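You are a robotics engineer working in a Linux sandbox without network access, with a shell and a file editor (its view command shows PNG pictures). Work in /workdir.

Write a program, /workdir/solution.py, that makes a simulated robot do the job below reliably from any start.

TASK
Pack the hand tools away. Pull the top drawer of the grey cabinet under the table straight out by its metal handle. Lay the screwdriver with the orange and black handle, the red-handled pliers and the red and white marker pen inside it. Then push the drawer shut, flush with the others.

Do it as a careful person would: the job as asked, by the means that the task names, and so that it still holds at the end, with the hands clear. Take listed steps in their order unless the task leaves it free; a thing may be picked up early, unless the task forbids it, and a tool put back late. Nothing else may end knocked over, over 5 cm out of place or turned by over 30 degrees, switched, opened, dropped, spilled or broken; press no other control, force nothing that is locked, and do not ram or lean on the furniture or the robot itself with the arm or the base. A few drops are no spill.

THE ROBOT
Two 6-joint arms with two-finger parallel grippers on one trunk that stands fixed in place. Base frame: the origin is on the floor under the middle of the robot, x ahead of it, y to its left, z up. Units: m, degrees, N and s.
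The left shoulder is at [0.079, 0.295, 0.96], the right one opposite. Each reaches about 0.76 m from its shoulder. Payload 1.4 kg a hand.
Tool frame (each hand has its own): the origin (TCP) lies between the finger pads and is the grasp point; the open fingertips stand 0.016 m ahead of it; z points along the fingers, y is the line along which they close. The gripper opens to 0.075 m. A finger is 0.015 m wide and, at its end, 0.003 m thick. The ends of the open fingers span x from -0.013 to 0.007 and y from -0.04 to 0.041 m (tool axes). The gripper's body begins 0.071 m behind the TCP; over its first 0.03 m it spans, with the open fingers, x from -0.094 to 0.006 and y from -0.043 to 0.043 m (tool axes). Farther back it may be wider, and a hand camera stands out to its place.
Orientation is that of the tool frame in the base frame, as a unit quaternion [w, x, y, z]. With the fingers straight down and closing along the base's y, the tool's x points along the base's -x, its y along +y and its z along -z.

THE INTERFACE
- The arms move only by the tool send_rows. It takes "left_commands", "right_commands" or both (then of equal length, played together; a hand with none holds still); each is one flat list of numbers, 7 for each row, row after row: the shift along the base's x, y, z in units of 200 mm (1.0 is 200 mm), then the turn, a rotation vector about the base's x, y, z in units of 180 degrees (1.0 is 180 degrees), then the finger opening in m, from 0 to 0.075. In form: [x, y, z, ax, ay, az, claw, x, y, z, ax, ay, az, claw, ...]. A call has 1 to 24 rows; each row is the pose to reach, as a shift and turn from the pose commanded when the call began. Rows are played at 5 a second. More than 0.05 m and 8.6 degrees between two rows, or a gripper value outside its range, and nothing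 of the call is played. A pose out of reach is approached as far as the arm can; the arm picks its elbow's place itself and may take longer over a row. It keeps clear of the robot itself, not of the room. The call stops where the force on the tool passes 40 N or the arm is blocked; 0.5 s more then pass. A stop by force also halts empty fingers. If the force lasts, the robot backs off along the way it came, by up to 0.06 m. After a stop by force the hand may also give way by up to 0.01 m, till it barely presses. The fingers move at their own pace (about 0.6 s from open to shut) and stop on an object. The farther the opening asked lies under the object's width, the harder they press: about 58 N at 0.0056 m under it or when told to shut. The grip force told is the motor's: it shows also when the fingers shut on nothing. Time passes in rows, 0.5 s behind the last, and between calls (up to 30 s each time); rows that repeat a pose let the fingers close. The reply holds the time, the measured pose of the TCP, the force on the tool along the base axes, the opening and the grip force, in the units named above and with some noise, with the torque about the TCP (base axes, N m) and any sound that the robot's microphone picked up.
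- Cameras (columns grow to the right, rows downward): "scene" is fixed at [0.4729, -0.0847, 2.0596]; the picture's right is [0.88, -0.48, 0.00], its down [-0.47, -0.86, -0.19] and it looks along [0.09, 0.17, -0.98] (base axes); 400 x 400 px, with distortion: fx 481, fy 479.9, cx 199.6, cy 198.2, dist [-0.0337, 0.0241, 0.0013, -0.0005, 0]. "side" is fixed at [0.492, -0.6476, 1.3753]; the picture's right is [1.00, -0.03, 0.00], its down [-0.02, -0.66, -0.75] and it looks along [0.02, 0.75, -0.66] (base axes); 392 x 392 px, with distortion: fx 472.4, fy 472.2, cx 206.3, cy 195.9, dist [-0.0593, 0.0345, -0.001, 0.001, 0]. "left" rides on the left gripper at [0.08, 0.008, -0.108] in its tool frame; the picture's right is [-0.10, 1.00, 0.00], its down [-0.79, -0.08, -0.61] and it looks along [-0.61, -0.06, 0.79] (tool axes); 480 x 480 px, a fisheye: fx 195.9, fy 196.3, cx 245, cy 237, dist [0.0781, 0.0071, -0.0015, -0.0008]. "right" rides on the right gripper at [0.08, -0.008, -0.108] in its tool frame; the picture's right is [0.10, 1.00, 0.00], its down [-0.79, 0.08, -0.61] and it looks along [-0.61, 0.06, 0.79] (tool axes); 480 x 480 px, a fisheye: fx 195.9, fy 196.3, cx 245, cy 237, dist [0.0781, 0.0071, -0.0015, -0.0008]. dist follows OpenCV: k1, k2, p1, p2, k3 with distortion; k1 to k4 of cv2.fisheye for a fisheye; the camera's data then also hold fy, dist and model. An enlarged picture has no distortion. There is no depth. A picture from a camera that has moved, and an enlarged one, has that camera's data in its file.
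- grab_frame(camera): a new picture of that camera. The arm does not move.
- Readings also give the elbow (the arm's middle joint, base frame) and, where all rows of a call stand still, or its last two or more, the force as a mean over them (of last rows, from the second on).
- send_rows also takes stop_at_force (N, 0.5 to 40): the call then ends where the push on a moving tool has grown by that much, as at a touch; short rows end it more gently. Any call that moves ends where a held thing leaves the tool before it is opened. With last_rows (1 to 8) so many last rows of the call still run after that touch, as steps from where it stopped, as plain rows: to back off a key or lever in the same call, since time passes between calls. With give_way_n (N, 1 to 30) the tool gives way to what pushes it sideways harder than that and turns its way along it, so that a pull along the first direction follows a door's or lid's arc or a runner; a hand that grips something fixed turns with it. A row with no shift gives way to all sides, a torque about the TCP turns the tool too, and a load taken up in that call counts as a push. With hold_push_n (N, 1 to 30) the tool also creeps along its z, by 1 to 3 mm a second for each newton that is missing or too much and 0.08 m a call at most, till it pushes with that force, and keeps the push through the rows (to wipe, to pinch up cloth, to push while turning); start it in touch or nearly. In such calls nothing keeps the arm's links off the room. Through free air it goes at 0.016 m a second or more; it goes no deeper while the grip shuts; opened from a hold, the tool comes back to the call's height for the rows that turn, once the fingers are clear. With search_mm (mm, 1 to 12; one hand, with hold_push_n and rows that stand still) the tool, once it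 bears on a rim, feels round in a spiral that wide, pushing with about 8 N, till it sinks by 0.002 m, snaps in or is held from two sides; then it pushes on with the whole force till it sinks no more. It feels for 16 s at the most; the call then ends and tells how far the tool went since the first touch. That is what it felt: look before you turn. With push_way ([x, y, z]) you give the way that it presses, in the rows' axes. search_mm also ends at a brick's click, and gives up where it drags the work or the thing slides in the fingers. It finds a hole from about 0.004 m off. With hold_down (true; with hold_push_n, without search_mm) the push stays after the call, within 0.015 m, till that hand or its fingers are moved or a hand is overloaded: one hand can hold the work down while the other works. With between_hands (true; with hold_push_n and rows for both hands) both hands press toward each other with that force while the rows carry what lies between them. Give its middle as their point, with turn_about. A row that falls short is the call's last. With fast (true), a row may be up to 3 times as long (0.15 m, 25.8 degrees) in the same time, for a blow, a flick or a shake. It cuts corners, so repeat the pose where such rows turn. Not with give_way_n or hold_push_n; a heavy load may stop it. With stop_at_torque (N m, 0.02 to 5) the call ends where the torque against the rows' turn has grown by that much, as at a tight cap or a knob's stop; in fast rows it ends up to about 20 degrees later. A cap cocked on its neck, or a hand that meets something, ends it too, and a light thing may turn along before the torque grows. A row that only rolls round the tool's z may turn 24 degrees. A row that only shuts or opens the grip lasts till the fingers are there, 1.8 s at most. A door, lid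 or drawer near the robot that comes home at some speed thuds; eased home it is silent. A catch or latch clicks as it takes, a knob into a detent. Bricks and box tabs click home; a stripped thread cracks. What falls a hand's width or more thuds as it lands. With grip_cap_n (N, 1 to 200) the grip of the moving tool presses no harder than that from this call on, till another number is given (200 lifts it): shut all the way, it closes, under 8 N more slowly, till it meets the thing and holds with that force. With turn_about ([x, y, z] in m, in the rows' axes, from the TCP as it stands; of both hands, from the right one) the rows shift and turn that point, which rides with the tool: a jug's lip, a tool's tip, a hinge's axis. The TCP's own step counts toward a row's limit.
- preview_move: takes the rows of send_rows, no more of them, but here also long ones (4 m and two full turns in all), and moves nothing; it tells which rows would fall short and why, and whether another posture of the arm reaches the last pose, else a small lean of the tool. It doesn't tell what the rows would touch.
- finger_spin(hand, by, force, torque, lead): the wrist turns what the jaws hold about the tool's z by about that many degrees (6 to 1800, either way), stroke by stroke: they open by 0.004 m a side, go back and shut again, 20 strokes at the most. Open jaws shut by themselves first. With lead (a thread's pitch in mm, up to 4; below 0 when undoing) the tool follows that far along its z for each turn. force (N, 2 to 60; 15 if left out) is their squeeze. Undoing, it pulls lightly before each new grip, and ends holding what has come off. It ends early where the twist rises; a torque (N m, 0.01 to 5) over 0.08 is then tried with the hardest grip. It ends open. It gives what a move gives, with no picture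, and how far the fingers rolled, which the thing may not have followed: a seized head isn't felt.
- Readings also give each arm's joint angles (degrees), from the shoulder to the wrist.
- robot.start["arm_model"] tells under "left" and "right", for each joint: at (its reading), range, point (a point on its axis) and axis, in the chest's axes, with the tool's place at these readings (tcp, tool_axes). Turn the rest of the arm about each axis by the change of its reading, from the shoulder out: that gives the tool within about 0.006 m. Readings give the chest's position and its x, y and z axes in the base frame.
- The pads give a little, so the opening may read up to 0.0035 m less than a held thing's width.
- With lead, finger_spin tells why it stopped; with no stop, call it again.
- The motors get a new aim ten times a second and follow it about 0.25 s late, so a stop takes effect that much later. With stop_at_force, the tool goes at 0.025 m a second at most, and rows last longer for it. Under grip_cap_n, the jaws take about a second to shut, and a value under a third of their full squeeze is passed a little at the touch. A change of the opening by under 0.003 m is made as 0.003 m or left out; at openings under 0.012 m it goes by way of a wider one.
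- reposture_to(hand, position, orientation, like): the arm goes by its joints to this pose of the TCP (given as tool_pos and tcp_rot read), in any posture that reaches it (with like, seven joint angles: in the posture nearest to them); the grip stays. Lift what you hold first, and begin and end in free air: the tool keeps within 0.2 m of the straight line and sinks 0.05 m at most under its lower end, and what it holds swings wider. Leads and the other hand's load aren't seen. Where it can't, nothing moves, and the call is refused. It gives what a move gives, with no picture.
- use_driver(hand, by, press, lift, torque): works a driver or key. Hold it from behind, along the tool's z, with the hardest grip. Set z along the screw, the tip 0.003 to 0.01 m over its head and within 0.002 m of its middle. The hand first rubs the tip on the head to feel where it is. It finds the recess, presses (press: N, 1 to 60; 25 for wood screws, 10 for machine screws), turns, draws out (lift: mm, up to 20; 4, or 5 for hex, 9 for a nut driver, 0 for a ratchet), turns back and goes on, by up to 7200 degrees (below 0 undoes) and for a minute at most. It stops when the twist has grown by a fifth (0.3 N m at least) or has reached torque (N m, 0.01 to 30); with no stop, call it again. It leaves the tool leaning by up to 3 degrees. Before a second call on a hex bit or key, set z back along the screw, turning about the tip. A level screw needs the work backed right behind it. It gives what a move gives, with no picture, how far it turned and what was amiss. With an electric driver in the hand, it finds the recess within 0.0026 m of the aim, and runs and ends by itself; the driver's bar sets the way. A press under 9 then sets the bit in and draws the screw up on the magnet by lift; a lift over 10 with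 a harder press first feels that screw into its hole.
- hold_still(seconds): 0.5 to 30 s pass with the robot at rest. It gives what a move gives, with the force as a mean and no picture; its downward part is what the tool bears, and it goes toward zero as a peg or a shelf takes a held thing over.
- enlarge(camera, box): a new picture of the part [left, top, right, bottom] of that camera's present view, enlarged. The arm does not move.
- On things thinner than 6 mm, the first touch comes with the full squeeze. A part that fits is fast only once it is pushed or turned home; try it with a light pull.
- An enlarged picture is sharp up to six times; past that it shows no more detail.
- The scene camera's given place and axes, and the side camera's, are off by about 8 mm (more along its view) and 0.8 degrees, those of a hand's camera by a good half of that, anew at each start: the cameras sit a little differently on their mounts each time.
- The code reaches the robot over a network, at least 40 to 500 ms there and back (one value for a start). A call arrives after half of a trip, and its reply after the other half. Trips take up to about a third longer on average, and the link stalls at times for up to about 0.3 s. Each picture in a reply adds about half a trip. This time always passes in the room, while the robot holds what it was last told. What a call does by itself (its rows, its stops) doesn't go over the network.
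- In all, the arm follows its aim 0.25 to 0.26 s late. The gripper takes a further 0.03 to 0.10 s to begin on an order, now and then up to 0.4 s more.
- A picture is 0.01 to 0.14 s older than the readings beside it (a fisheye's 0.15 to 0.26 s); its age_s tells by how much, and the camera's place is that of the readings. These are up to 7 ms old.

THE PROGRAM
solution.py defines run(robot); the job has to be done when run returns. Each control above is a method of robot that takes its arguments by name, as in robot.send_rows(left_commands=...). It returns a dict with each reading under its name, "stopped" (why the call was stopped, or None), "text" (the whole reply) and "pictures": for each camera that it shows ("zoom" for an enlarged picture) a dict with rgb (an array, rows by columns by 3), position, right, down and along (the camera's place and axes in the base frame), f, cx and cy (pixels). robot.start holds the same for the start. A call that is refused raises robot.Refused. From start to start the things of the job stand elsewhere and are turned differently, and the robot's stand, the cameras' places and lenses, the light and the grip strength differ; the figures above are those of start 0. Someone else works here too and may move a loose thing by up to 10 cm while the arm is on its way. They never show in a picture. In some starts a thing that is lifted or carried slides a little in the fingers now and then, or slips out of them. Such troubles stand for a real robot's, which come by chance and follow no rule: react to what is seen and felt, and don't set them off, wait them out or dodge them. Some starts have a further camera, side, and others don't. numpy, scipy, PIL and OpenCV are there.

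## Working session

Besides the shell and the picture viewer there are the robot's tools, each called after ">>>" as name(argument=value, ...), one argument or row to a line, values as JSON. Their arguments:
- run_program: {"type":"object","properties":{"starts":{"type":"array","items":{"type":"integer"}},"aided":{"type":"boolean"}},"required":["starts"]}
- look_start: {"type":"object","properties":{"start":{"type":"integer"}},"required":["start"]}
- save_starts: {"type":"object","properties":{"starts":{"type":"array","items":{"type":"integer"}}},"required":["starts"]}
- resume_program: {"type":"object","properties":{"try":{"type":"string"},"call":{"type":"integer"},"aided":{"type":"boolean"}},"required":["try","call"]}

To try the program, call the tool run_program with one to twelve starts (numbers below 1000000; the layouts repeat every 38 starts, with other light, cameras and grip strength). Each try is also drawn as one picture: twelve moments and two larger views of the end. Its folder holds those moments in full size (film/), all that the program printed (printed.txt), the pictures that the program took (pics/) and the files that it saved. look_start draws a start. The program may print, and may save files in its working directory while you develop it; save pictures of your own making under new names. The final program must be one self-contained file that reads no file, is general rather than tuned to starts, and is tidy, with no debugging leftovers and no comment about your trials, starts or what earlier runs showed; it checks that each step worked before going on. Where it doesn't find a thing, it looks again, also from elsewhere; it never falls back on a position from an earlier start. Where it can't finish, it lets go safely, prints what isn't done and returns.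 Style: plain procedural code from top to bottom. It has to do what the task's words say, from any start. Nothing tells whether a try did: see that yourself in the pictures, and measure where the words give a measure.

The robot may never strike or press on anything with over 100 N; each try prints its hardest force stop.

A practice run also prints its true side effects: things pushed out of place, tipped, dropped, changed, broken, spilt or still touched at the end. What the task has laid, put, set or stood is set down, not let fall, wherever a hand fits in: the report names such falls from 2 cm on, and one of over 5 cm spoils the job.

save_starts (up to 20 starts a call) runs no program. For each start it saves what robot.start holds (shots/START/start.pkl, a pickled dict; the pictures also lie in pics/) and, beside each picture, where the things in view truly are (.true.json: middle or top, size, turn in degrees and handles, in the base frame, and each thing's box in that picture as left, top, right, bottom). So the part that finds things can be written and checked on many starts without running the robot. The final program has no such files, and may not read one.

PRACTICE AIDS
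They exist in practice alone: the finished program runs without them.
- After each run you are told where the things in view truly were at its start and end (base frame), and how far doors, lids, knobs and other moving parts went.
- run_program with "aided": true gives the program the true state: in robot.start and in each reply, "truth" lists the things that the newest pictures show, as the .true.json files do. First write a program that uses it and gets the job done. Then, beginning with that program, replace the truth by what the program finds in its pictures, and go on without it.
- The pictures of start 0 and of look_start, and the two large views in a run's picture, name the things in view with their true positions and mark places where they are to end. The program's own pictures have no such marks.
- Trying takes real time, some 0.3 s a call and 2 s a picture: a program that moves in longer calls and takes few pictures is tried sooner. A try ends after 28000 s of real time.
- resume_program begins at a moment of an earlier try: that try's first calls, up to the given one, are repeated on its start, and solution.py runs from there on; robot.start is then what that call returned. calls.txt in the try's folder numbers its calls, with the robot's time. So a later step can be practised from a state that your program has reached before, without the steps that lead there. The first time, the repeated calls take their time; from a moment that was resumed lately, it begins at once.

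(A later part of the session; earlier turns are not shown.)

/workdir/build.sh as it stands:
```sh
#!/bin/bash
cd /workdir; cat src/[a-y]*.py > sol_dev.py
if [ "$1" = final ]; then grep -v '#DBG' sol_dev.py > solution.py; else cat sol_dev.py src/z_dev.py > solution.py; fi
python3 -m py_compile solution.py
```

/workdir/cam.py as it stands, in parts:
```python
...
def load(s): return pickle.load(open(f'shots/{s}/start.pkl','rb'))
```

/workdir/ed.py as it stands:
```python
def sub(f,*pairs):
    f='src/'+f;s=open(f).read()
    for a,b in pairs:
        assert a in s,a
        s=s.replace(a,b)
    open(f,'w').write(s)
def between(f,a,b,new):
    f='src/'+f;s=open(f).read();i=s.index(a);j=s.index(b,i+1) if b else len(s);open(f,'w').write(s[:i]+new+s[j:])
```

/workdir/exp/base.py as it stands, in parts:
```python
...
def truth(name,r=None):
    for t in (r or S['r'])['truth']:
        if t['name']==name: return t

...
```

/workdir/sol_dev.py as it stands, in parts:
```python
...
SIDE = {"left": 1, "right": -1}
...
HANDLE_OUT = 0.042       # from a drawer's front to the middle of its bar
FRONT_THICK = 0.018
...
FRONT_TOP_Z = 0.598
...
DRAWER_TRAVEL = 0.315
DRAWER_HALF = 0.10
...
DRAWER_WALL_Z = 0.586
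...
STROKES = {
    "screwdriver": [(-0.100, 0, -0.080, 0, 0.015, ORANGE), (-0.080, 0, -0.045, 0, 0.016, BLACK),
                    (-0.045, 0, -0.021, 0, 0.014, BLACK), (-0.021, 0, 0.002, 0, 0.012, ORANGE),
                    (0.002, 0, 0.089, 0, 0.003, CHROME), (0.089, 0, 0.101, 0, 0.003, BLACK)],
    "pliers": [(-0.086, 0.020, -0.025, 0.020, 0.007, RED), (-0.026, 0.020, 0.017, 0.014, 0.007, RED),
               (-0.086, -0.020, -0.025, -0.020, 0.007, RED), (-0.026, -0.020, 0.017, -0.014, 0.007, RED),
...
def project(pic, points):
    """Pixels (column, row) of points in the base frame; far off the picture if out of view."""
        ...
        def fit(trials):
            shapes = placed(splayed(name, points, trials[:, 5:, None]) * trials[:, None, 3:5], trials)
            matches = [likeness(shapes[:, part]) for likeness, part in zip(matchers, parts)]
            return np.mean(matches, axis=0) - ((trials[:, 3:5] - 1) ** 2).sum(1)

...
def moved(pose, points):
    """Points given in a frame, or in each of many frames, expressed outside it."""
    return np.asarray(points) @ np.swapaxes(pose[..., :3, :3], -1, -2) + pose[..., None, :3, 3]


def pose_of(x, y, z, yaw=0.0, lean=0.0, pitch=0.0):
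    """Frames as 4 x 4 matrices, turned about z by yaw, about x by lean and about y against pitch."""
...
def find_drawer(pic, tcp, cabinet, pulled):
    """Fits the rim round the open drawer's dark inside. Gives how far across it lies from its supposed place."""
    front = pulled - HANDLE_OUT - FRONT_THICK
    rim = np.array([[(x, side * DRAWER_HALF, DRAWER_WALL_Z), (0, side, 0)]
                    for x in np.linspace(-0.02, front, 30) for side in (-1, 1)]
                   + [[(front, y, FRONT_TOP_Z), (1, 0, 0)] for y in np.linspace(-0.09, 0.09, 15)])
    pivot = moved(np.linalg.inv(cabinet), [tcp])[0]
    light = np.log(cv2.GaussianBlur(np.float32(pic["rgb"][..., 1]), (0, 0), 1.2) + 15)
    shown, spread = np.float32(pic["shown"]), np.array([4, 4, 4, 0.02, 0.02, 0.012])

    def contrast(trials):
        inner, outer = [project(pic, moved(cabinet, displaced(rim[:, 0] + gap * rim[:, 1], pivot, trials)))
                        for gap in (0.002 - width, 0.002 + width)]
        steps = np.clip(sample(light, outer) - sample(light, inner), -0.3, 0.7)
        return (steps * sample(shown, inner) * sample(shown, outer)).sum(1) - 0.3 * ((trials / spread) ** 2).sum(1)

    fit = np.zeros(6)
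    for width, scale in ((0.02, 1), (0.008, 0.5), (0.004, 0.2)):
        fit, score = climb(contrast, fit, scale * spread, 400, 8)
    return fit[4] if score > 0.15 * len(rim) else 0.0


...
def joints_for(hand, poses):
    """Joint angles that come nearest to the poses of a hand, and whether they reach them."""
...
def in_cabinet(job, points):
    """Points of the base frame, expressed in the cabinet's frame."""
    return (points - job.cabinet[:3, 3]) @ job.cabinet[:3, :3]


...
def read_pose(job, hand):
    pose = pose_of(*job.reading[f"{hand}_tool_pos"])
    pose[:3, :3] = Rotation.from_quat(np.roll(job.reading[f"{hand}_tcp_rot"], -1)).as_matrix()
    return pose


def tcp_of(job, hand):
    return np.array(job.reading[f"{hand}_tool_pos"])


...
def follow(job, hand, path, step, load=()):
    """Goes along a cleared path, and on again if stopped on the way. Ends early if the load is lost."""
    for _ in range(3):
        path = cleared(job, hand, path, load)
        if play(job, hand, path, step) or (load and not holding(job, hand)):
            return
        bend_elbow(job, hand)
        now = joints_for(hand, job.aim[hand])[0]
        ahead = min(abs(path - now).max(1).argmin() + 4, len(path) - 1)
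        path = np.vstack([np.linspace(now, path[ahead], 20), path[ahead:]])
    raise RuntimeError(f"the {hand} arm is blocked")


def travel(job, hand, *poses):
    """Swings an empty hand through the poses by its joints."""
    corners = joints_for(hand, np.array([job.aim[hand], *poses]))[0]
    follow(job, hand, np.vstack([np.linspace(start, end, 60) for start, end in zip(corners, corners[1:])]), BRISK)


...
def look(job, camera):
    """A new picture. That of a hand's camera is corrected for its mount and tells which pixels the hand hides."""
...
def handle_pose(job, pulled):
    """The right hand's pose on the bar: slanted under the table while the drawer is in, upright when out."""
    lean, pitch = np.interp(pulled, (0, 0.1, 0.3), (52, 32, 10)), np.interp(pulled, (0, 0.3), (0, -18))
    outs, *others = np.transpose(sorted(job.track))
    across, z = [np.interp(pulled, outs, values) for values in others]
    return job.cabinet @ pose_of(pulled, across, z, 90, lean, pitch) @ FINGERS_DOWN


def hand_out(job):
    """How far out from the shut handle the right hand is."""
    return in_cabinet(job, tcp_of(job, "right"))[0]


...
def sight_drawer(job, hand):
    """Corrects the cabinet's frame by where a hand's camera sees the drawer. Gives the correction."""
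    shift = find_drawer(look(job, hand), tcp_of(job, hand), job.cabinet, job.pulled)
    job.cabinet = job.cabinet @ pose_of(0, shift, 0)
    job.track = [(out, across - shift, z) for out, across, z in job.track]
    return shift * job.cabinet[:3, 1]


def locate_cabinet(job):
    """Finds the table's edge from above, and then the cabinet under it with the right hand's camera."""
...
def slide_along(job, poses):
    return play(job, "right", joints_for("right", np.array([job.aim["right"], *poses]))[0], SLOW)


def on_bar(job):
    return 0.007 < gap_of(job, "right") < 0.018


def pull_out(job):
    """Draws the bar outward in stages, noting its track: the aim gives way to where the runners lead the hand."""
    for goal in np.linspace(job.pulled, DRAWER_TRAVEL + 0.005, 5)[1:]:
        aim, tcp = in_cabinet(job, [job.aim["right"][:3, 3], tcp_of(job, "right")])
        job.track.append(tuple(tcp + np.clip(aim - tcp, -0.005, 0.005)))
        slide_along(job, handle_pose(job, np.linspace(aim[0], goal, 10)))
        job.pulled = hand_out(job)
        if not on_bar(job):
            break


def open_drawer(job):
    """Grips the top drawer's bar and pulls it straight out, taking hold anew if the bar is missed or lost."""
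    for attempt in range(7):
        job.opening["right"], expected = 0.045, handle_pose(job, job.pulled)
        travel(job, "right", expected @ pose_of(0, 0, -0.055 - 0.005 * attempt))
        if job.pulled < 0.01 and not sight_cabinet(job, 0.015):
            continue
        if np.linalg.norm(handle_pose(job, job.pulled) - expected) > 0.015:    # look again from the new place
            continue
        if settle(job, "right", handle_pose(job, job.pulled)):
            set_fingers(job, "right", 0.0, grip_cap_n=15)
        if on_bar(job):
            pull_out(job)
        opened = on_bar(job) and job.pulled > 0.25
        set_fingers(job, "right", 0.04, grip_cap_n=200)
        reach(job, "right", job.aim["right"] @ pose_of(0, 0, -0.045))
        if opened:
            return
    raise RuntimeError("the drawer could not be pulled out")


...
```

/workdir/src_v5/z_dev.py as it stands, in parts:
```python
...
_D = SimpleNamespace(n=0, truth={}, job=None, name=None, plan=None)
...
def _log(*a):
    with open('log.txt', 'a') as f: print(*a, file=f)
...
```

```bash
cd /workdir && cat > exp/pullstat.py <<'E'
import glob,re,sys,numpy as np
np.set_printoptions(precision=0,suppress=True,linewidth=200)
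pat=re.compile(r'\.(\d+) r(\d+) t\S+ \[(.*?)\] lag \[(.*?)\] rot \[(.*?)\] F \[(.*?)\] gap (\S+) (\S+)')
R=[]
for f in sorted(glob.glob('runs/*/log.txt')):
    run=int(f[5:8])
    if run<int(sys.argv[1]): continue
    s=open(f).read()
    if 'open_drawer' not in s: continue
    m=re.search(r'\d+ open_drawer.*',s)
    s=s[:m.start()] if m else s
    rows=[]
    for k in pat.finditer(s):
        g=float(k[7])
        if 0.007<g<0.018: rows.append(np.r_[[float(x) for i in (3,4,5,6) for x in k[i].split()],g*1000,float(k[8])])
    if len(rows)<3: continue
    r=np.array(rows); R.append((f[5:-8],r,m[0].split('None')[-1] if m else '', 'left the tool' in s))
print(len(R), 'lost', [n for n,_,_,l in R if l])
R.sort(key=lambda x:x[1][:,11].min())
for n,r,m,l in R[:12]+R[-8:]:
    print(n,'z',r[:,2],'lagz',r[:,5],'Fz',r[:,11],'Fxy',np.hypot(r[:,9],r[:,10]),'gap %.1f'%r[:,12].min(),m)
print('min Fz pct',np.percentile([r[:,11].min() for _,r,_,_ in R],[0,5,25,50,75,100]),'max Fz',np.percentile([r[:,11].max() for _,r,_,_ in R],[0,50,75,95,100]))
print('dz total',np.percentile([r[-1,2]-r[0,2] for _,r,_,_ in R],[0,5,25,50,75,95,100]))
E
python3 exp/pullstat.py 20
```

```text
69 lost ['058_start425']
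058_start425 z [593. 585. 577. 570.] lagz [  6.  -3. -11. -12.] Fz [  2.  -8. -15. -14.] Fxy [1. 6. 4. 4.] gap 12.3 
022_start83 z [590. 581. 573. 565. 564.] lagz [  6.  -3. -12. -13.  -6.] Fz [  2.  -1. -12. -14.  -8.] Fxy [2. 4. 2. 3. 4.] gap 11.9  0.305 true 0.2986
021_start80 z [543. 545. 548. 551. 554.] lagz [10.  7.  8.  8.  8.] Fz [ 3. -8. -0. -5. -1.] Fxy [1. 7. 3. 6. 3.] gap 12.2  0.291 true 0.2889
029_start216 z [560. 559. 558. 556. 555.] lagz [ 7.  4.  3.  1. -0.] Fz [ 2. -4. -8. -4. -4.] Fxy [2. 4. 5. 4. 4.] gap 13.0  0.307 true 0.3051
038_start190 z [558. 560. 561. 561. 562.] lagz [5. 6. 6. 6. 6.] Fz [ 3. -7. -5. -4. -1.] Fxy [3. 6. 3. 4. 4.] gap 12.3  0.297 true 0.2908
037_start231 z [556. 556. 557. 558. 559.] lagz [5. 5. 6. 6. 6.] Fz [ 2. -0. -7. -3. -0.] Fxy [1. 5. 5. 4. 5.] gap 12.5  0.296 true 0.2912
039_start190 z [558. 559. 560. 561. 562.] lagz [5. 6. 6. 6. 6.] Fz [ 1. -5. -6. -3. -2.] Fxy [1. 5. 3. 3. 5.] gap 12.3  0.296 true 0.2907
054_start408 z [563. 561. 559. 558. 557.] lagz [ 3.  2. -1. -2. -2.] Fz [ 1. -3. -6. -6. -1.] Fxy [1. 5. 4. 4. 5.] gap 13.4  0.307 true 0.2964
054_start409 z [564. 563. 561. 560. 559.] lagz [ 3.  2.  0. -1. -2.] Fz [ 2. -0. -6. -4. -6.] Fxy [0. 4. 4. 4. 5.] gap 12.3  0.304 true 0.2998
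024_start41 z [566. 568. 568. 568. 567.] lagz [6. 7. 5. 4. 4.] Fz [ 2. -6. -6. -6.  0.] Fxy [1. 5. 4. 4. 3.] gap 11.5  0.296 true 0.3013
029_start193 z [557. 558. 559. 560. 560.] lagz [4. 4. 5. 6. 6.] Fz [ 3. -0. -6. -1. -1.] Fxy [3. 5. 4. 4. 5.] gap 12.6  0.296 true 0.2906
029_start207 z [557. 558. 558. 560. 561.] lagz [ 1. -2. -1.  0.  1.] Fz [ 1. -6. -6. -4.  1.] Fxy [2. 3. 5. 4. 5.] gap 12.3  0.305 true 0.2996
022_start79 z [559. 560. 561. 561. 562.] lagz [3. 4. 5. 5. 6.] Fz [ 3.  0. -2. -1.  0.] Fxy [2. 6. 2. 5. 4.] gap 12.2  0.294 true 0.2915
054_start415 z [537. 542. 547. 554. 563.] lagz [ 5. 10. 11. 12. 13.] Fz [ 5. -0. -2.  3.  7.] Fxy [2. 4. 4. 5. 5.] gap 12.0  0.301 true 0.3002
029_start231 z [556. 557. 557. 558. 560.] lagz [6. 5. 6. 6. 6.] Fz [ 3.  0. -1. -2. -0.] Fxy [3. 6. 2. 5. 4.] gap 12.5  0.297 true 0.2918
021_start59 z [559. 556. 554. 552. 550.] lagz [ 6.  3.  0. -2. -3.] Fz [ 3.  0.  0.  0. -1.] Fxy [1. 4. 4. 4. 6.] gap 11.5  0.311 true 0.3053
029_start215 z [538. 541. 545. 550. 556.] lagz [ 7.  8.  9. 10. 11.] Fz [ 1. -0. -1.  3.  3.] Fxy [2. 4. 3. 3. 7.] gap 12.5  0.298 true 0.2908
029_start200 z [547. 548. 548. 549. 553.] lagz [5. 6. 5. 6. 9.] Fz [ 6. -0.  0. -1.  2.] Fxy [5. 5. 4. 5. 5.] gap 12.0  0.298 true 0.2923
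038_start199 z [548. 546. 543. 542. 544.] lagz [ 4.  1. -1. -2. -0.] Fz [ 3.  1. -0.  0. -0.] Fxy [2. 3. 5. 5. 6.] gap 10.9  0.307 true 0.2905
039_start245 z [555. 555. 556. 555. 555.] lagz [6. 6. 5. 4. 4.] Fz [ 3. -0. -0.  2.  2.] Fxy [2. 5. 4. 4. 5.] gap 11.8  0.306 true 0.3025
min Fz pct [-15.  -7.  -6.  -5.  -3.  -0.] max Fz [1. 3. 3. 5. 7.]
dz total [-26.  -7.  -0.   3.   4.  12.  26.]
```

```bash
cd /workdir && python3 - <<'E'
from ed import *
between('f_job.py','def pull_out(job):','def open_drawer','''def pull_out(job):
    """Draws the bar outward in stages, noting its track: the aim gives way to where the runners lead the hand.

    It stays a little low, since a hand that pulls upward slides off the bar.
    """
    for goal in np.linspace(job.pulled, DRAWER_TRAVEL + 0.005, 7)[1:]:
        aim, tcp = in_cabinet(job, [job.aim["right"][:3, 3], tcp_of(job, "right")])
        job.track.append(tuple(tcp + np.clip(aim - tcp, -0.005, (0.005, 0.005, -0.003))))
        slide_along(job, handle_pose(job, np.linspace(aim[0], goal, 10)))
        if not on_bar(job):
            job.pulled = (job.pulled + hand_out(job)) / 2
            break
        job.pulled = hand_out(job)


''')
sub('f_job.py',("""            continue
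        if np.linalg.norm(handle_pose(job, job.pulled) - expected)""","""            continue
        if job.pulled > 0.1:
            job.pulled += find_drawer(look(job, "right"), tcp_of(job, "right"), job.cabinet, job.pulled)[0]
        if np.linalg.norm(handle_pose(job, job.pulled) - expected)"""),
("    shift = find_drawer(look(job, hand)","    _, shift = find_drawer(look(job, hand)"))
sub('b_see2.py',("Gives how far across it lies from its supposed place.","Gives how far out and across it lies from where supposed."),
("    return fit[4] if score > 0.15 * len(rim) else 0.0","    return fit[3:5] * (score > 0.15 * len(rim))"))
sub('e_move.py',("""        now = joints_for(hand, job.aim[hand])[0]
        ahead =""","""        now = joints_for(hand, job.aim[hand])[0]
        if abs(path[-1] - now).max() < 3:    # as good as there
            return
        ahead ="""))
E
cat > exp/pull.py <<'E'

def _exp(robot):
    job = SimpleNamespace(robot=robot, reading=robot.start, cabinet=pose_of(0, 0, 0, 180),
                          pulled=0.0, packed={}, table_things=np.empty((0, 3)), setbacks={name: [] for name in STROKES},
                          opening=dict.fromkeys(SIDE, 0.075), mount=dict.fromkeys(SIDE, (np.zeros(3), 0.42)))
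    job.aim = {hand: read_pose(job, hand) for hand in SIDE}
    locate_cabinet(job)
    open_drawer(job)
    job.opening['right'] = 0.045
    travel(job, "right", handle_pose(job, job.pulled) @ pose_of(0, 0, -0.06))
    pic = look(job, 'right')
    _log('along', [round(1000 * (e + find_drawer(pic, tcp_of(job, 'right'), job.cabinet, job.pulled + e)[0])) for e in (-.04, -.025, 0, .025, .04)])
_run = _exp
E
./build.sh && cat exp/pull.py >> solution.py; awk 'length>120' sol_dev.py
```

```text
(no output)
```

>>> run_program(
  starts=[425,83,415,199,80,41],
  aided=true,
)

```text
start 425: the program ran to its end; ended at 66 s after 28 calls; force stops 0; side effects: none; picture: runs/059_start425/film.png
truly, at the start (base frame, m): top drawer middle [0.55, 0.168, 0.537], slid to 0.0 (shut 0.0, open 0.315); cross screwdriver middle [0.408, 0.282, 0.775], turned 160.0 degrees; pliers middle [0.57, 0.508, 0.768], turned -65.0 degrees; marker pen middle [0.513, 0.118, 0.769], turned -143.0 degrees; parts brush middle [0.523, 0.439, 0.768], turned -37.0 degrees; sponge middle [0.665, 0.326, 0.776]; scorched armature middle [0.366, 0.623, 0.768], turned -53.0 degrees
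truly, at the end (base frame, m): top drawer middle [0.341, -0.04, 0.537], slid to 0.295 (shut 0.0, open 0.315); cross screwdriver middle [0.408, 0.282, 0.775], turned 160.0 degrees; top drawer inside top [0.393, 0.011, 0.516], turned -45.0 degrees; pliers middle [0.57, 0.508, 0.768], turned -65.0 degrees; marker pen middle [0.513, 0.118, 0.769], turned -143.0 degrees; hex key middle [0.315, -0.066, 0.518], turned -35.0 degrees; motor armature middle [0.219, 0.793, 0.774], turned -107.0 degrees; motor armature middle [0.225, 0.784, 0.765], turned -150.0 degrees; split tyre middle [0.346, 0.651, 0.767], turned -45.0 degrees; parts box lid middle [0.199, 0.834, 0.786], turned to 6.8 degrees (shut 0.0, open 172.0); scorched armature middle [0.366, 0.623, 0.768], turned -53.0 degrees; parts box middle [0.199, 0.832, 0.77], turned -45.0 degrees; chipped motor magnet middle [0.366, 0.685, 0.768], turned -45.0 degrees; parts tray middle [0.385, 0.64, 0.767], turned -45.0 degrees; motor armature middle [0.394, 0.661, 0.768], turned -25.0 degrees; rear wheelset middle [0.419, 0.625, 0.769], turned -70.0 degrees
truly, parts that move: top drawer slides from 0 (shut) to 315 (open) mm: 0 at the start, 0 to 295 on the way, 295 at the end; parts box lid turns from 0 (shut) to 172 (open) degrees: 6.8 at the start, 6.8 to 6.8 on the way, 6.8 at the end; gauss meter button slides from 0 (shut) to 3 (open) mm: -0 at the start, -0 to -0 on the way, -0 at the end; second drawer slides from 0 (shut) to 315 (open) mm: 0 at the start, 0 to 0 on the way, 0 at the end; third drawer slides from 0 (shut) to 315 (open) mm: 0 at the start, 0 to 0 on the way, 0 at the end; fourth drawer slides from 0 (shut) to 315 (open) mm: 0 at the start, 0 to 0 on the way, 0 at the end

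start 83: the program ran to its end; ended at 61 s after 28 calls; force stops 0; side effects: none; picture: runs/059_start83/film.png
truly, at the start (base frame, m): top drawer middle [0.55, 0.168, 0.537], slid to 0.0 (shut 0.0, open 0.315); cross screwdriver middle [0.408, 0.282, 0.775], turned 160.0 degrees; pliers middle [0.57, 0.508, 0.768], turned -65.0 degrees; marker pen middle [0.513, 0.118, 0.769], turned -143.0 degrees; parts brush middle [0.523, 0.439, 0.768], turned -37.0 degrees; sponge middle [0.665, 0.326, 0.776]; scorched armature middle [0.366, 0.623, 0.768], turned -53.0 degrees; rear wheelset middle [0.419, 0.625, 0.769], turned -70.0 degrees; parts tray middle [0.385, 0.64, 0.767], turned -45.0 degrees; split tyre middle [0.346, 0.651, 0.767], turned -45.0 degrees
truly, at the end (base frame, m): top drawer middle [0.343, -0.039, 0.537], slid to 0.2926 (shut 0.0, open 0.315); cross screwdriver middle [0.408, 0.282, 0.775], turned 160.0 degrees; top drawer inside top [0.395, 0.013, 0.516], turned -45.0 degrees; pliers middle [0.57, 0.508, 0.768], turned -65.0 degrees; marker pen middle [0.513, 0.118, 0.769], turned -143.0 degrees; hex key middle [0.317, -0.065, 0.518], turned -35.0 degrees; split tyre middle [0.346, 0.651, 0.767], turned -45.0 degrees; parts box lid middle [0.199, 0.834, 0.786], turned to 6.8 degrees (shut 0.0, open 172.0); scorched armature middle [0.366, 0.623, 0.768], turned -53.0 degrees; chipped motor magnet middle [0.366, 0.685, 0.768], turned -45.0 degrees; parts tray middle [0.385, 0.64, 0.767], turned -45.0 degrees; motor armature middle [0.394, 0.661, 0.768], turned -25.0 degrees; rear wheelset middle [0.419, 0.625, 0.769], turned -70.0 degrees; gauss meter button middle [0.459, 0.76, 0.787], slid to -0.0 (shut 0.0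, open 0.003)
truly, parts that move: top drawer slides from 0 (shut) to 315 (open) mm: 0 at the start, 0 to 292.6 on the way, 292.6 at the end; parts box lid turns from 0 (shut) to 172 (open) degrees: 6.8 at the start, 6.8 to 6.8 on the way, 6.8 at the end; gauss meter button slides from 0 (shut) to 3 (open) mm: -0 at the start, -0 to -0 on the way, -0 at the end; second drawer slides from 0 (shut) to 315 (open) mm: 0 at the start, 0 to 0 on the way, 0 at the end; third drawer slides from 0 (shut) to 315 (open) mm: 0 at the start, 0 to 0 on the way, 0 at the end; fourth drawer slides from 0 (shut) to 315 (open) mm: 0 at the start, 0 to 0 on the way, 0 at the end

start 415: the program ran to its end; ended at 58 s after 28 calls; force stops 0; side effects: none; picture: runs/059_start415/film.png
truly, at the start (base frame, m): top drawer middle [0.585, 0.062, 0.537], slid to 0.0 (shut 0.0, open 0.315); cross screwdriver middle [0.441, 0.242, 0.775], turned 142.0 degrees; pliers middle [0.673, 0.405, 0.768], turned 62.0 degrees; marker pen middle [0.477, 0.037, 0.769], turned -180.0 degrees; parts brush middle [0.559, 0.332, 0.768], turned -37.0 degrees; sponge middle [0.7, 0.219, 0.776]; scorched armature middle [0.401, 0.517, 0.768], turned -53.0 degrees; rear wheelset middle [0.454, 0.519, 0.769], turned -70.0 degrees; parts tray middle [0.421, 0.534, 0.767], turned -45.0 degrees; split tyre middle [0.382, 0.544, 0.767], turned -45.0 degrees; motor armature middle [0.43, 0.555, 0.768], turned -25.0 degrees; chipped motor magnet middle [0.402, 0.578, 0.768], turned -45.0 degrees
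truly, at the end (base frame, m): top drawer middle [0.373, -0.15, 0.537], slid to 0.3002 (shut 0.0, open 0.315); cross screwdriver middle [0.441, 0.242, 0.775], turned 142.0 degrees; top drawer inside top [0.425, -0.098, 0.516], turned -45.0 degrees; pliers middle [0.673, 0.405, 0.768], turned 62.0 degrees; marker pen middle [0.477, 0.037, 0.769], turned -180.0 degrees; hex key middle [0.347, -0.176, 0.518], turned -35.0 degrees; parts box lid middle [0.235, 0.727, 0.786], turned to 6.8 degrees (shut 0.0, open 172.0); parts box middle [0.235, 0.726, 0.77], turned -45.0 degrees; split tyre middle [0.382, 0.544, 0.767], turned -45.0 degrees; chipped motor magnet middle [0.402, 0.578, 0.768], turned -45.0 degrees; scorched armature middle [0.401, 0.517, 0.768], turned -53.0 degrees; parts tray middle [0.421, 0.534, 0.767], turned -45.0 degrees; motor armature middle [0.43, 0.555, 0.768], turned -25.0 degrees; rear wheelset middle [0.454, 0.519, 0.769], turned -70.0 degrees; gauss meter button middle [0.494, 0.654, 0.787], slid to -0.0 (shut 0.0, open 0.003)
truly, parts that move: top drawer slides from 0 (shut) to 315 (open) mm: 0 at the start, 0 to 300.2 on the way, 300.2 at the end; parts box lid turns from 0 (shut) to 172 (open) degrees: 6.8 at the start, 6.8 to 6.8 on the way, 6.8 at the end; gauss meter button slides from 0 (shut) to 3 (open) mm: -0 at the start, -0 to -0 on the way, -0 at the end; second drawer slides from 0 (shut) to 315 (open) mm: 0 at the start, 0 to 0 on the way, 0 at the end; third drawer slides from 0 (shut) to 315 (open) mm: 0 at the start, 0 to 0 on the way, 0 at the end; fourth drawer slides from 0 (shut) to 315 (open) mm: 0 at the start, 0 to 0 on the way, 0 at the end

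start 199: the program ran to its end; ended at 57 s after 24 calls; force stops 0; side effects: none; picture: runs/059_start199/film.png
truly, at the start (base frame, m): top drawer middle [0.585, 0.062, 0.537], slid to 0.0 (shut 0.0, open 0.315); cross screwdriver middle [0.355, 0.181, 0.775], turned -177.0 degrees; pliers middle [0.735, 0.375, 0.768], turned 123.0 degrees; marker pen middle [0.528, 0.042, 0.769], turned -94.0 degrees; parts brush middle [0.559, 0.332, 0.768], turned -37.0 degrees; sponge middle [0.7, 0.219, 0.776]
truly, at the end (base frame, m): top drawer middle [0.382, -0.141, 0.537], slid to 0.2871 (shut 0.0, open 0.315); cross screwdriver middle [0.355, 0.181, 0.775], turned -177.0 degrees; top drawer inside top [0.434, -0.089, 0.516], turned -45.0 degrees; pliers middle [0.735, 0.375, 0.768], turned 123.0 degrees; marker pen middle [0.528, 0.042, 0.769], turned -94.0 degrees; hex key middle [0.356, -0.167, 0.518], turned -35.0 degrees; parts box latch middle [0.209, 0.704, 0.782], turned to 13.0 degrees (shut 0.0, open 110.0); parts box lid middle [0.235, 0.727, 0.786], turned to 6.8 degrees (shut 0.0, open 172.0); motor end bell middle [0.202, 0.741, 0.773], turned -42.0 degrees; parts box middle [0.235, 0.726, 0.77], turned -45.0 degrees; slot car chassis middle [0.248, 0.722, 0.771], turned -45.0 degrees; slot car chassis middle [0.256, 0.728, 0.771], turned -45.0 degrees; slot car chassis middle [0.263, 0.735, 0.771], turned -45.0 degrees; body clip middle [0.284, 0.709, 0.769], turned -45.0 degrees; split tyre middle [0.382, 0.544, 0.767], turned -45.0 degrees; chipped motor magnet middle [0.402, 0.578, 0.768], turned -45.0 degrees
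truly, parts that move: top drawer slides from 0 (shut) to 315 (open) mm: 0 at the start, 0 to 287.1 on the way, 287.1 at the end; parts box latch turns from 0 (shut) to 110 (open) degrees: 13 at the start, 13 to 13 on the way, 13 at the end; parts box lid turns from 0 (shut) to 172 (open) degrees: 6.8 at the start, 6.8 to 6.8 on the way, 6.8 at the end; second drawer slides from 0 (shut) to 315 (open) mm: 0 at the start, 0 to 0 on the way, 0 at the end; third drawer slides from 0 (shut) to 315 (open) mm: 0 at the start, 0 to 0 on the way, 0 at the end; fourth drawer slides from 0 (shut) to 315 (open) mm: 0 at the start, 0 to 0 on the way, 0 at the end

start 80: the program ran to its end; ended at 56 s after 24 calls; force stops 0; side effects: none; picture: runs/059_start80/film.png
truly, at the start (base frame, m): top drawer middle [0.656, 0.133, 0.537], slid to 0.0 (shut 0.0, open 0.315); cross screwdriver middle [0.323, 0.298, 0.775], turned 106.0 degrees; pliers middle [0.702, 0.476, 0.768], turned 123.0 degrees; marker pen middle [0.715, 0.035, 0.769], turned -121.0 degrees
truly, at the end (base frame, m): top drawer middle [0.45, -0.073, 0.537], slid to 0.2912 (shut 0.0, open 0.315); cross screwdriver middle [0.323, 0.298, 0.775], turned 106.0 degrees; top drawer inside top [0.502, -0.021, 0.516], turned -45.0 degrees; pliers middle [0.702, 0.476, 0.768], turned 123.0 degrees; marker pen middle [0.715, 0.035, 0.769], turned -121.0 degrees; hex key middle [0.424, -0.099, 0.518], turned -35.0 degrees; parts box latch middle [0.279, 0.774, 0.782], turned to 13.0 degrees (shut 0.0, open 110.0); motor magnet middle [0.307, 0.771, 0.772], turned -141.0 degrees; slot car tyre middle [0.293, 0.78, 0.767], turned -38.0 degrees; motor magnet middle [0.315, 0.768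, 0.772], turned -51.0 degrees; motor armature middle [0.326, 0.758, 0.774], turned -107.0 degrees; parts box lid middle [0.306, 0.798, 0.786], turned to 6.8 degrees (shut 0.0, open 172.0); motor end bell middle [0.273, 0.812, 0.773], turned -42.0 degrees; motor armature middle [0.332, 0.749, 0.765], turned -150.0 degrees; motor armature middle [0.336, 0.759, 0.769], turned -56.0 degrees; parts box middle [0.306, 0.797, 0.77], turned -45.0 degrees
truly, parts that move: top drawer slides from 0 (shut) to 315 (open) mm: 0 at the start, 0 to 291.2 on the way, 291.2 at the end; parts box latch turns from 0 (shut) to 110 (open) degrees: 13 at the start, 13 to 13 on the way, 13 at the end; parts box lid turns from 0 (shut) to 172 (open) degrees: 6.8 at the start, 6.8 to 6.8 on the way, 6.8 at the end; second drawer slides from 0 (shut) to 315 (open) mm: 0 at the start, 0 to 0 on the way, 0 at the end; third drawer slides from 0 (shut) to 315 (open) mm: 0 at the start, 0 to 0 on the way, 0 at the end; fourth drawer slides from 0 (shut) to 315 (open) mm: 0 at the start, 0 to 0 on the way, 0 at the end

start 41: the program ran to its end; ended at 51 s after 24 calls; force stops 0; side effects: none; picture: runs/059_start41/film.png
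truly, at the start (base frame, m): top drawer middle [0.621, 0.168, 0.537], slid to 0.0 (shut 0.0, open 0.315); cross screwdriver middle [0.395, 0.364, 0.775], turned -35.0 degrees; pliers middle [0.754, 0.474, 0.768], turned -49.0 degrees; marker pen middle [0.607, 0.147, 0.769], turned -14.0 degrees; parts brush middle [0.594, 0.439, 0.768], turned -37.0 degrees; sponge middle [0.735, 0.326, 0.776]; cleaning rag middle [0.646, 0.192, 0.623], its own corners [[0.487, 0.183, 0.623], [0.648, 0.036, 0.624], [0.797, 0.198, 0.623], [0.636, 0.345, 0.624]], 100% lying open; scorched armature middle [0.436, 0.623, 0.768], turned -53.0 degrees
truly, at the end (base frame, m): top drawer middle [0.414, -0.039, 0.537], slid to 0.2929 (shut 0.0, open 0.315); cross screwdriver middle [0.395, 0.364, 0.775], turned -35.0 degrees; top drawer inside top [0.465, 0.013, 0.516], turned -45.0 degrees; pliers middle [0.754, 0.474, 0.768], turned -49.0 degrees; marker pen middle [0.607, 0.147, 0.769], turned -14.0 degrees; hex key middle [0.388, -0.065, 0.518], turned -35.0 degrees; parts box latch middle [0.244, 0.81, 0.782], turned to 13.0 degrees (shut 0.0, open 110.0); parts box lid middle [0.27, 0.834, 0.786], turned to 6.8 degrees (shut 0.0, open 172.0); slot car chassis middle [0.283, 0.828, 0.771], turned -45.0 degrees; parts box middle [0.27, 0.832, 0.77], turned -45.0 degrees; split tyre middle [0.417, 0.651, 0.767], turned -45.0 degrees; scorched armature middle [0.436, 0.623, 0.768], turned -53.0 degrees; chipped motor magnet middle [0.437, 0.685, 0.768], turned -45.0 degrees; parts tray middle [0.456, 0.64, 0.767], turned -45.0 degrees; motor armature middle [0.465, 0.661, 0.768], turned -25.0 degrees; rear wheelset middle [0.489, 0.625, 0.769], turned -70.0 degrees
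truly, parts that move: top drawer slides from 0 (shut) to 315 (open) mm: 0 at the start, 0 to 292.9 on the way, 292.9 at the end; parts box latch turns from 0 (shut) to 110 (open) degrees: 13 at the start, 13 to 13 on the way, 13 at the end; parts box lid turns from 0 (shut) to 172 (open) degrees: 6.8 at the start, 6.8 to 6.8 on the way, 6.8 at the end; second drawer slides from 0 (shut) to 315 (open) mm: 0 at the start, 0 to 0 on the way, 0 at the end; third drawer slides from 0 (shut) to 315 (open) mm: 0 at the start, 0 to 0 on the way, 0 at the end; fourth drawer slides from 0 (shut) to 315 (open) mm: 0 at the start, 0 to 0 on the way, 0 at the end
```

```bash
cd /workdir && ./build.sh final; python3 exp/pullstat.py 59 | head -7; grep -h 'along\|^!!' runs/059_*/log.txt; python3 - <<'E'
import glob,pickle,numpy as np,cv2,sys
sys.path.insert(0,'.')
from sol_dev import *
ims=[]
for d in sorted(glob.glob('runs/059_*')):
    f=sorted(glob.glob(d+'/p*_right.pkl'))[-1]; s=pickle.load(open(f,'rb')); pic=s['pic']
    im=np.clip((pic['rgb']/255.)**.7*255,0,255).astype(np.uint8).copy()
    front=s['pulled']-HANDLE_OUT-FRONT_THICK
    pts=[(x,side*DRAWER_HALF,DRAWER_WALL_Z) for x in np.linspace(-.02,front,30) for side in(-1,1)]+[(front,y,FRONT_TOP_Z) for y in np.linspace(-.09,.09,15)]
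    for p in project(pic,moved(s['cabinet'],pts)): cv2.circle(im,tuple(int(v) for v in p),2,(0,255,0),-1)
    ims.append(im)
cv2.imwrite('exp/along.png',np.vstack([np.hstack(ims[:3]),np.hstack(ims[3:])])[...,::-1])
E
```

```text
6 lost []
059_start83 z [590. 585. 578. 573. 568. 562. 557.] lagz [ 6.  0. -4. -2. -3. -3. -2.] Fz [  2.  -0.  -8. -10.  -8. -10.  -3.] Fxy [1. 1. 4. 3. 4. 5. 5.] gap 12.9  0.298 true 0.2926
059_start425 z [593. 588. 582. 576. 570. 564. 558.] lagz [ 4. -1. -3. -2. -3. -3. -3.] Fz [-0. -0. -7. -7. -9. -4. -5.] Fxy [2. 3. 4. 3. 3. 3. 6.] gap 12.6  0.297 true 0.295
059_start41 z [559. 559. 560. 560. 561. 561. 562.] lagz [6. 6. 6. 6. 6. 5. 6.] Fz [ 2.  0. -5. -4. -4. -2. -1.] Fxy [1. 6. 5. 4. 4. 4. 4.] gap 12.9  0.295 true 0.2929
059_start80 z [544. 545. 547. 548. 550. 553. 554.] lagz [10.  6.  7.  7.  7.  7.  6.] Fz [ 0. -5. -4. -4. -4. -4.  3.] Fxy [1. 6. 4. 5. 4. 6. 4.] gap 12.2  0.296 true 0.2912
059_start199 z [548. 547. 545. 544. 543. 542. 544.] lagz [4. 3. 2. 2. 2. 2. 5.] Fz [ 2. -2.  0.  0.  0.  1.  5.] Fxy [1. 5. 5. 5. 5. 5. 6.] gap 10.9  0.301 true 0.2871
059_start415 z [536. 540. 543. 547. 552. 558. 563.] lagz [ 2.  6.  9.  9. 10. 11. 10.] Fz [ 3. -1. -1. -2.  1.  1.  5.] Fxy [2. 4. 4. 4. 6. 3. 4.] gap 12.0  0.302 true 0.3002
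along [-51, -9, -9, -3, -4]
along [-12, -11, -10, -10, -10]
along [-13, -11, -12, -8, -7]
along [-66, -2, -2, 0, -1]
along [-63, -5, -5, -3, -2]
along [-63, -2, -1, -2, 0]
```

View /workdir/exp/along.png

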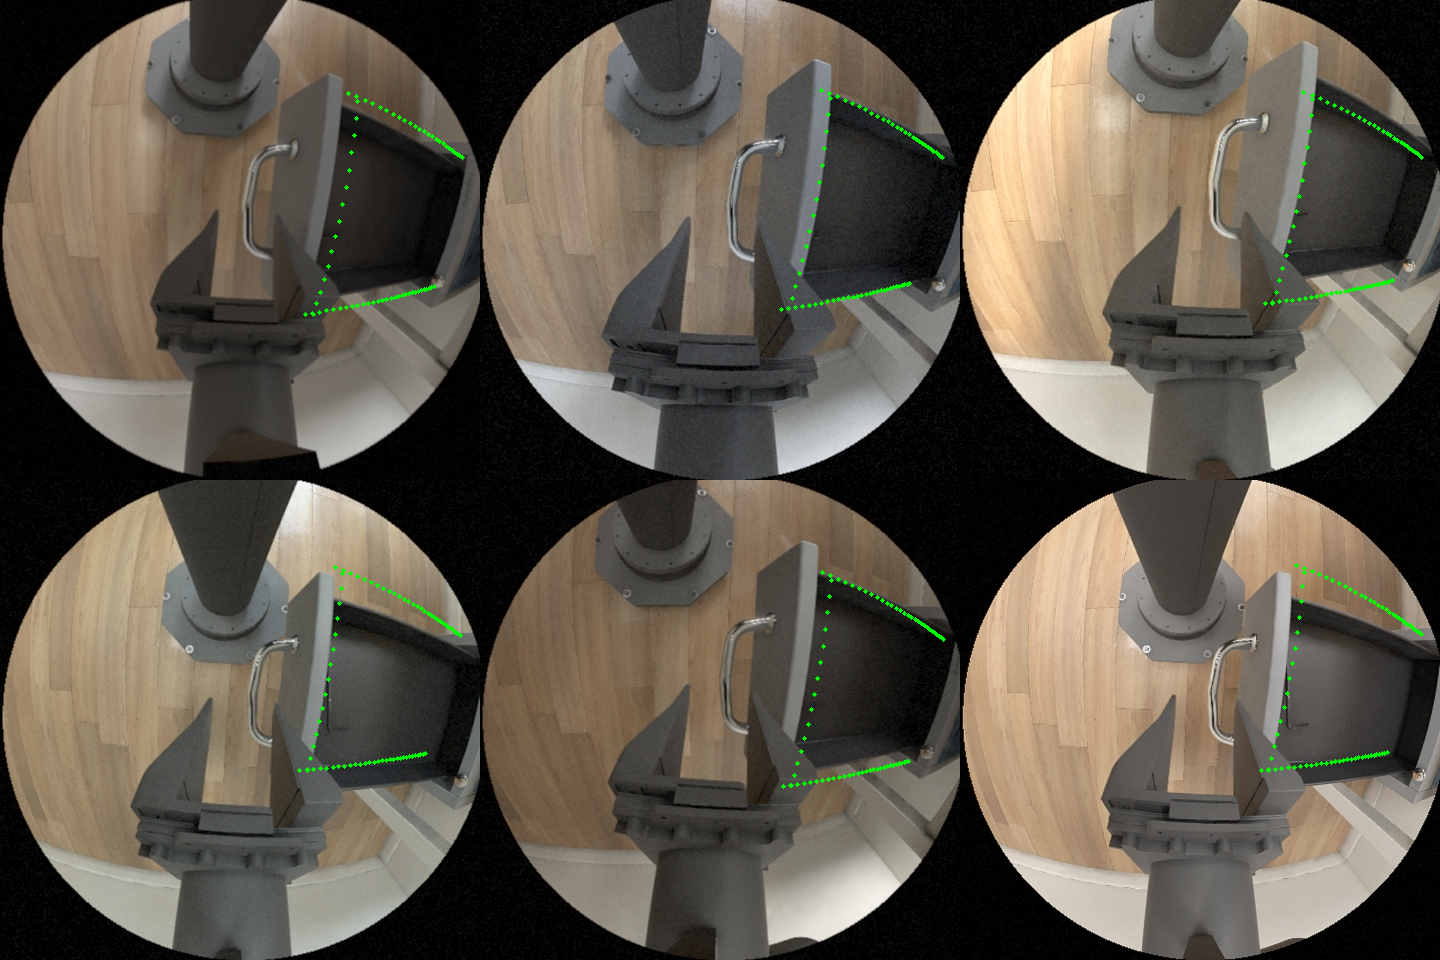

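```bash
cd /workdir && cat > exp/pull2.py <<'E'

_slide = slide_along; _D.k = 0
def slide_along(job, poses):
    _D.k += 1
    if _D.k == _D.at:
        poses = poses.copy(); poses[:, 2, 3] += np.linspace(0.01, 0.05, len(poses))
    r = _slide(job, poses); _log('slide', _D.k, round(hand_out(job), 3), on_bar(job)); return r
def _exp(robot):
    job = SimpleNamespace(robot=robot, reading=robot.start, cabinet=pose_of(0, 0, 0, 180),
                          pulled=0.0, packed={}, table_things=np.empty((0, 3)), setbacks={name: [] for name in STROKES},
                          opening=dict.fromkeys(SIDE, 0.075), mount=dict.fromkeys(SIDE, (np.zeros(3), 0.42)))
    job.aim = {hand: read_pose(job, hand) for hand in SIDE}
    _D.at = {55: 6, 58: 2, 59: 2, 66: 4, 62: 1}[round(100 * _D.truth['top drawer']['centre'][0])]
    locate_cabinet(job)
    open_drawer(job)
_run = _exp
E
./build.sh && cat exp/pull2.py >> solution.py
```

```text
(no output)
```

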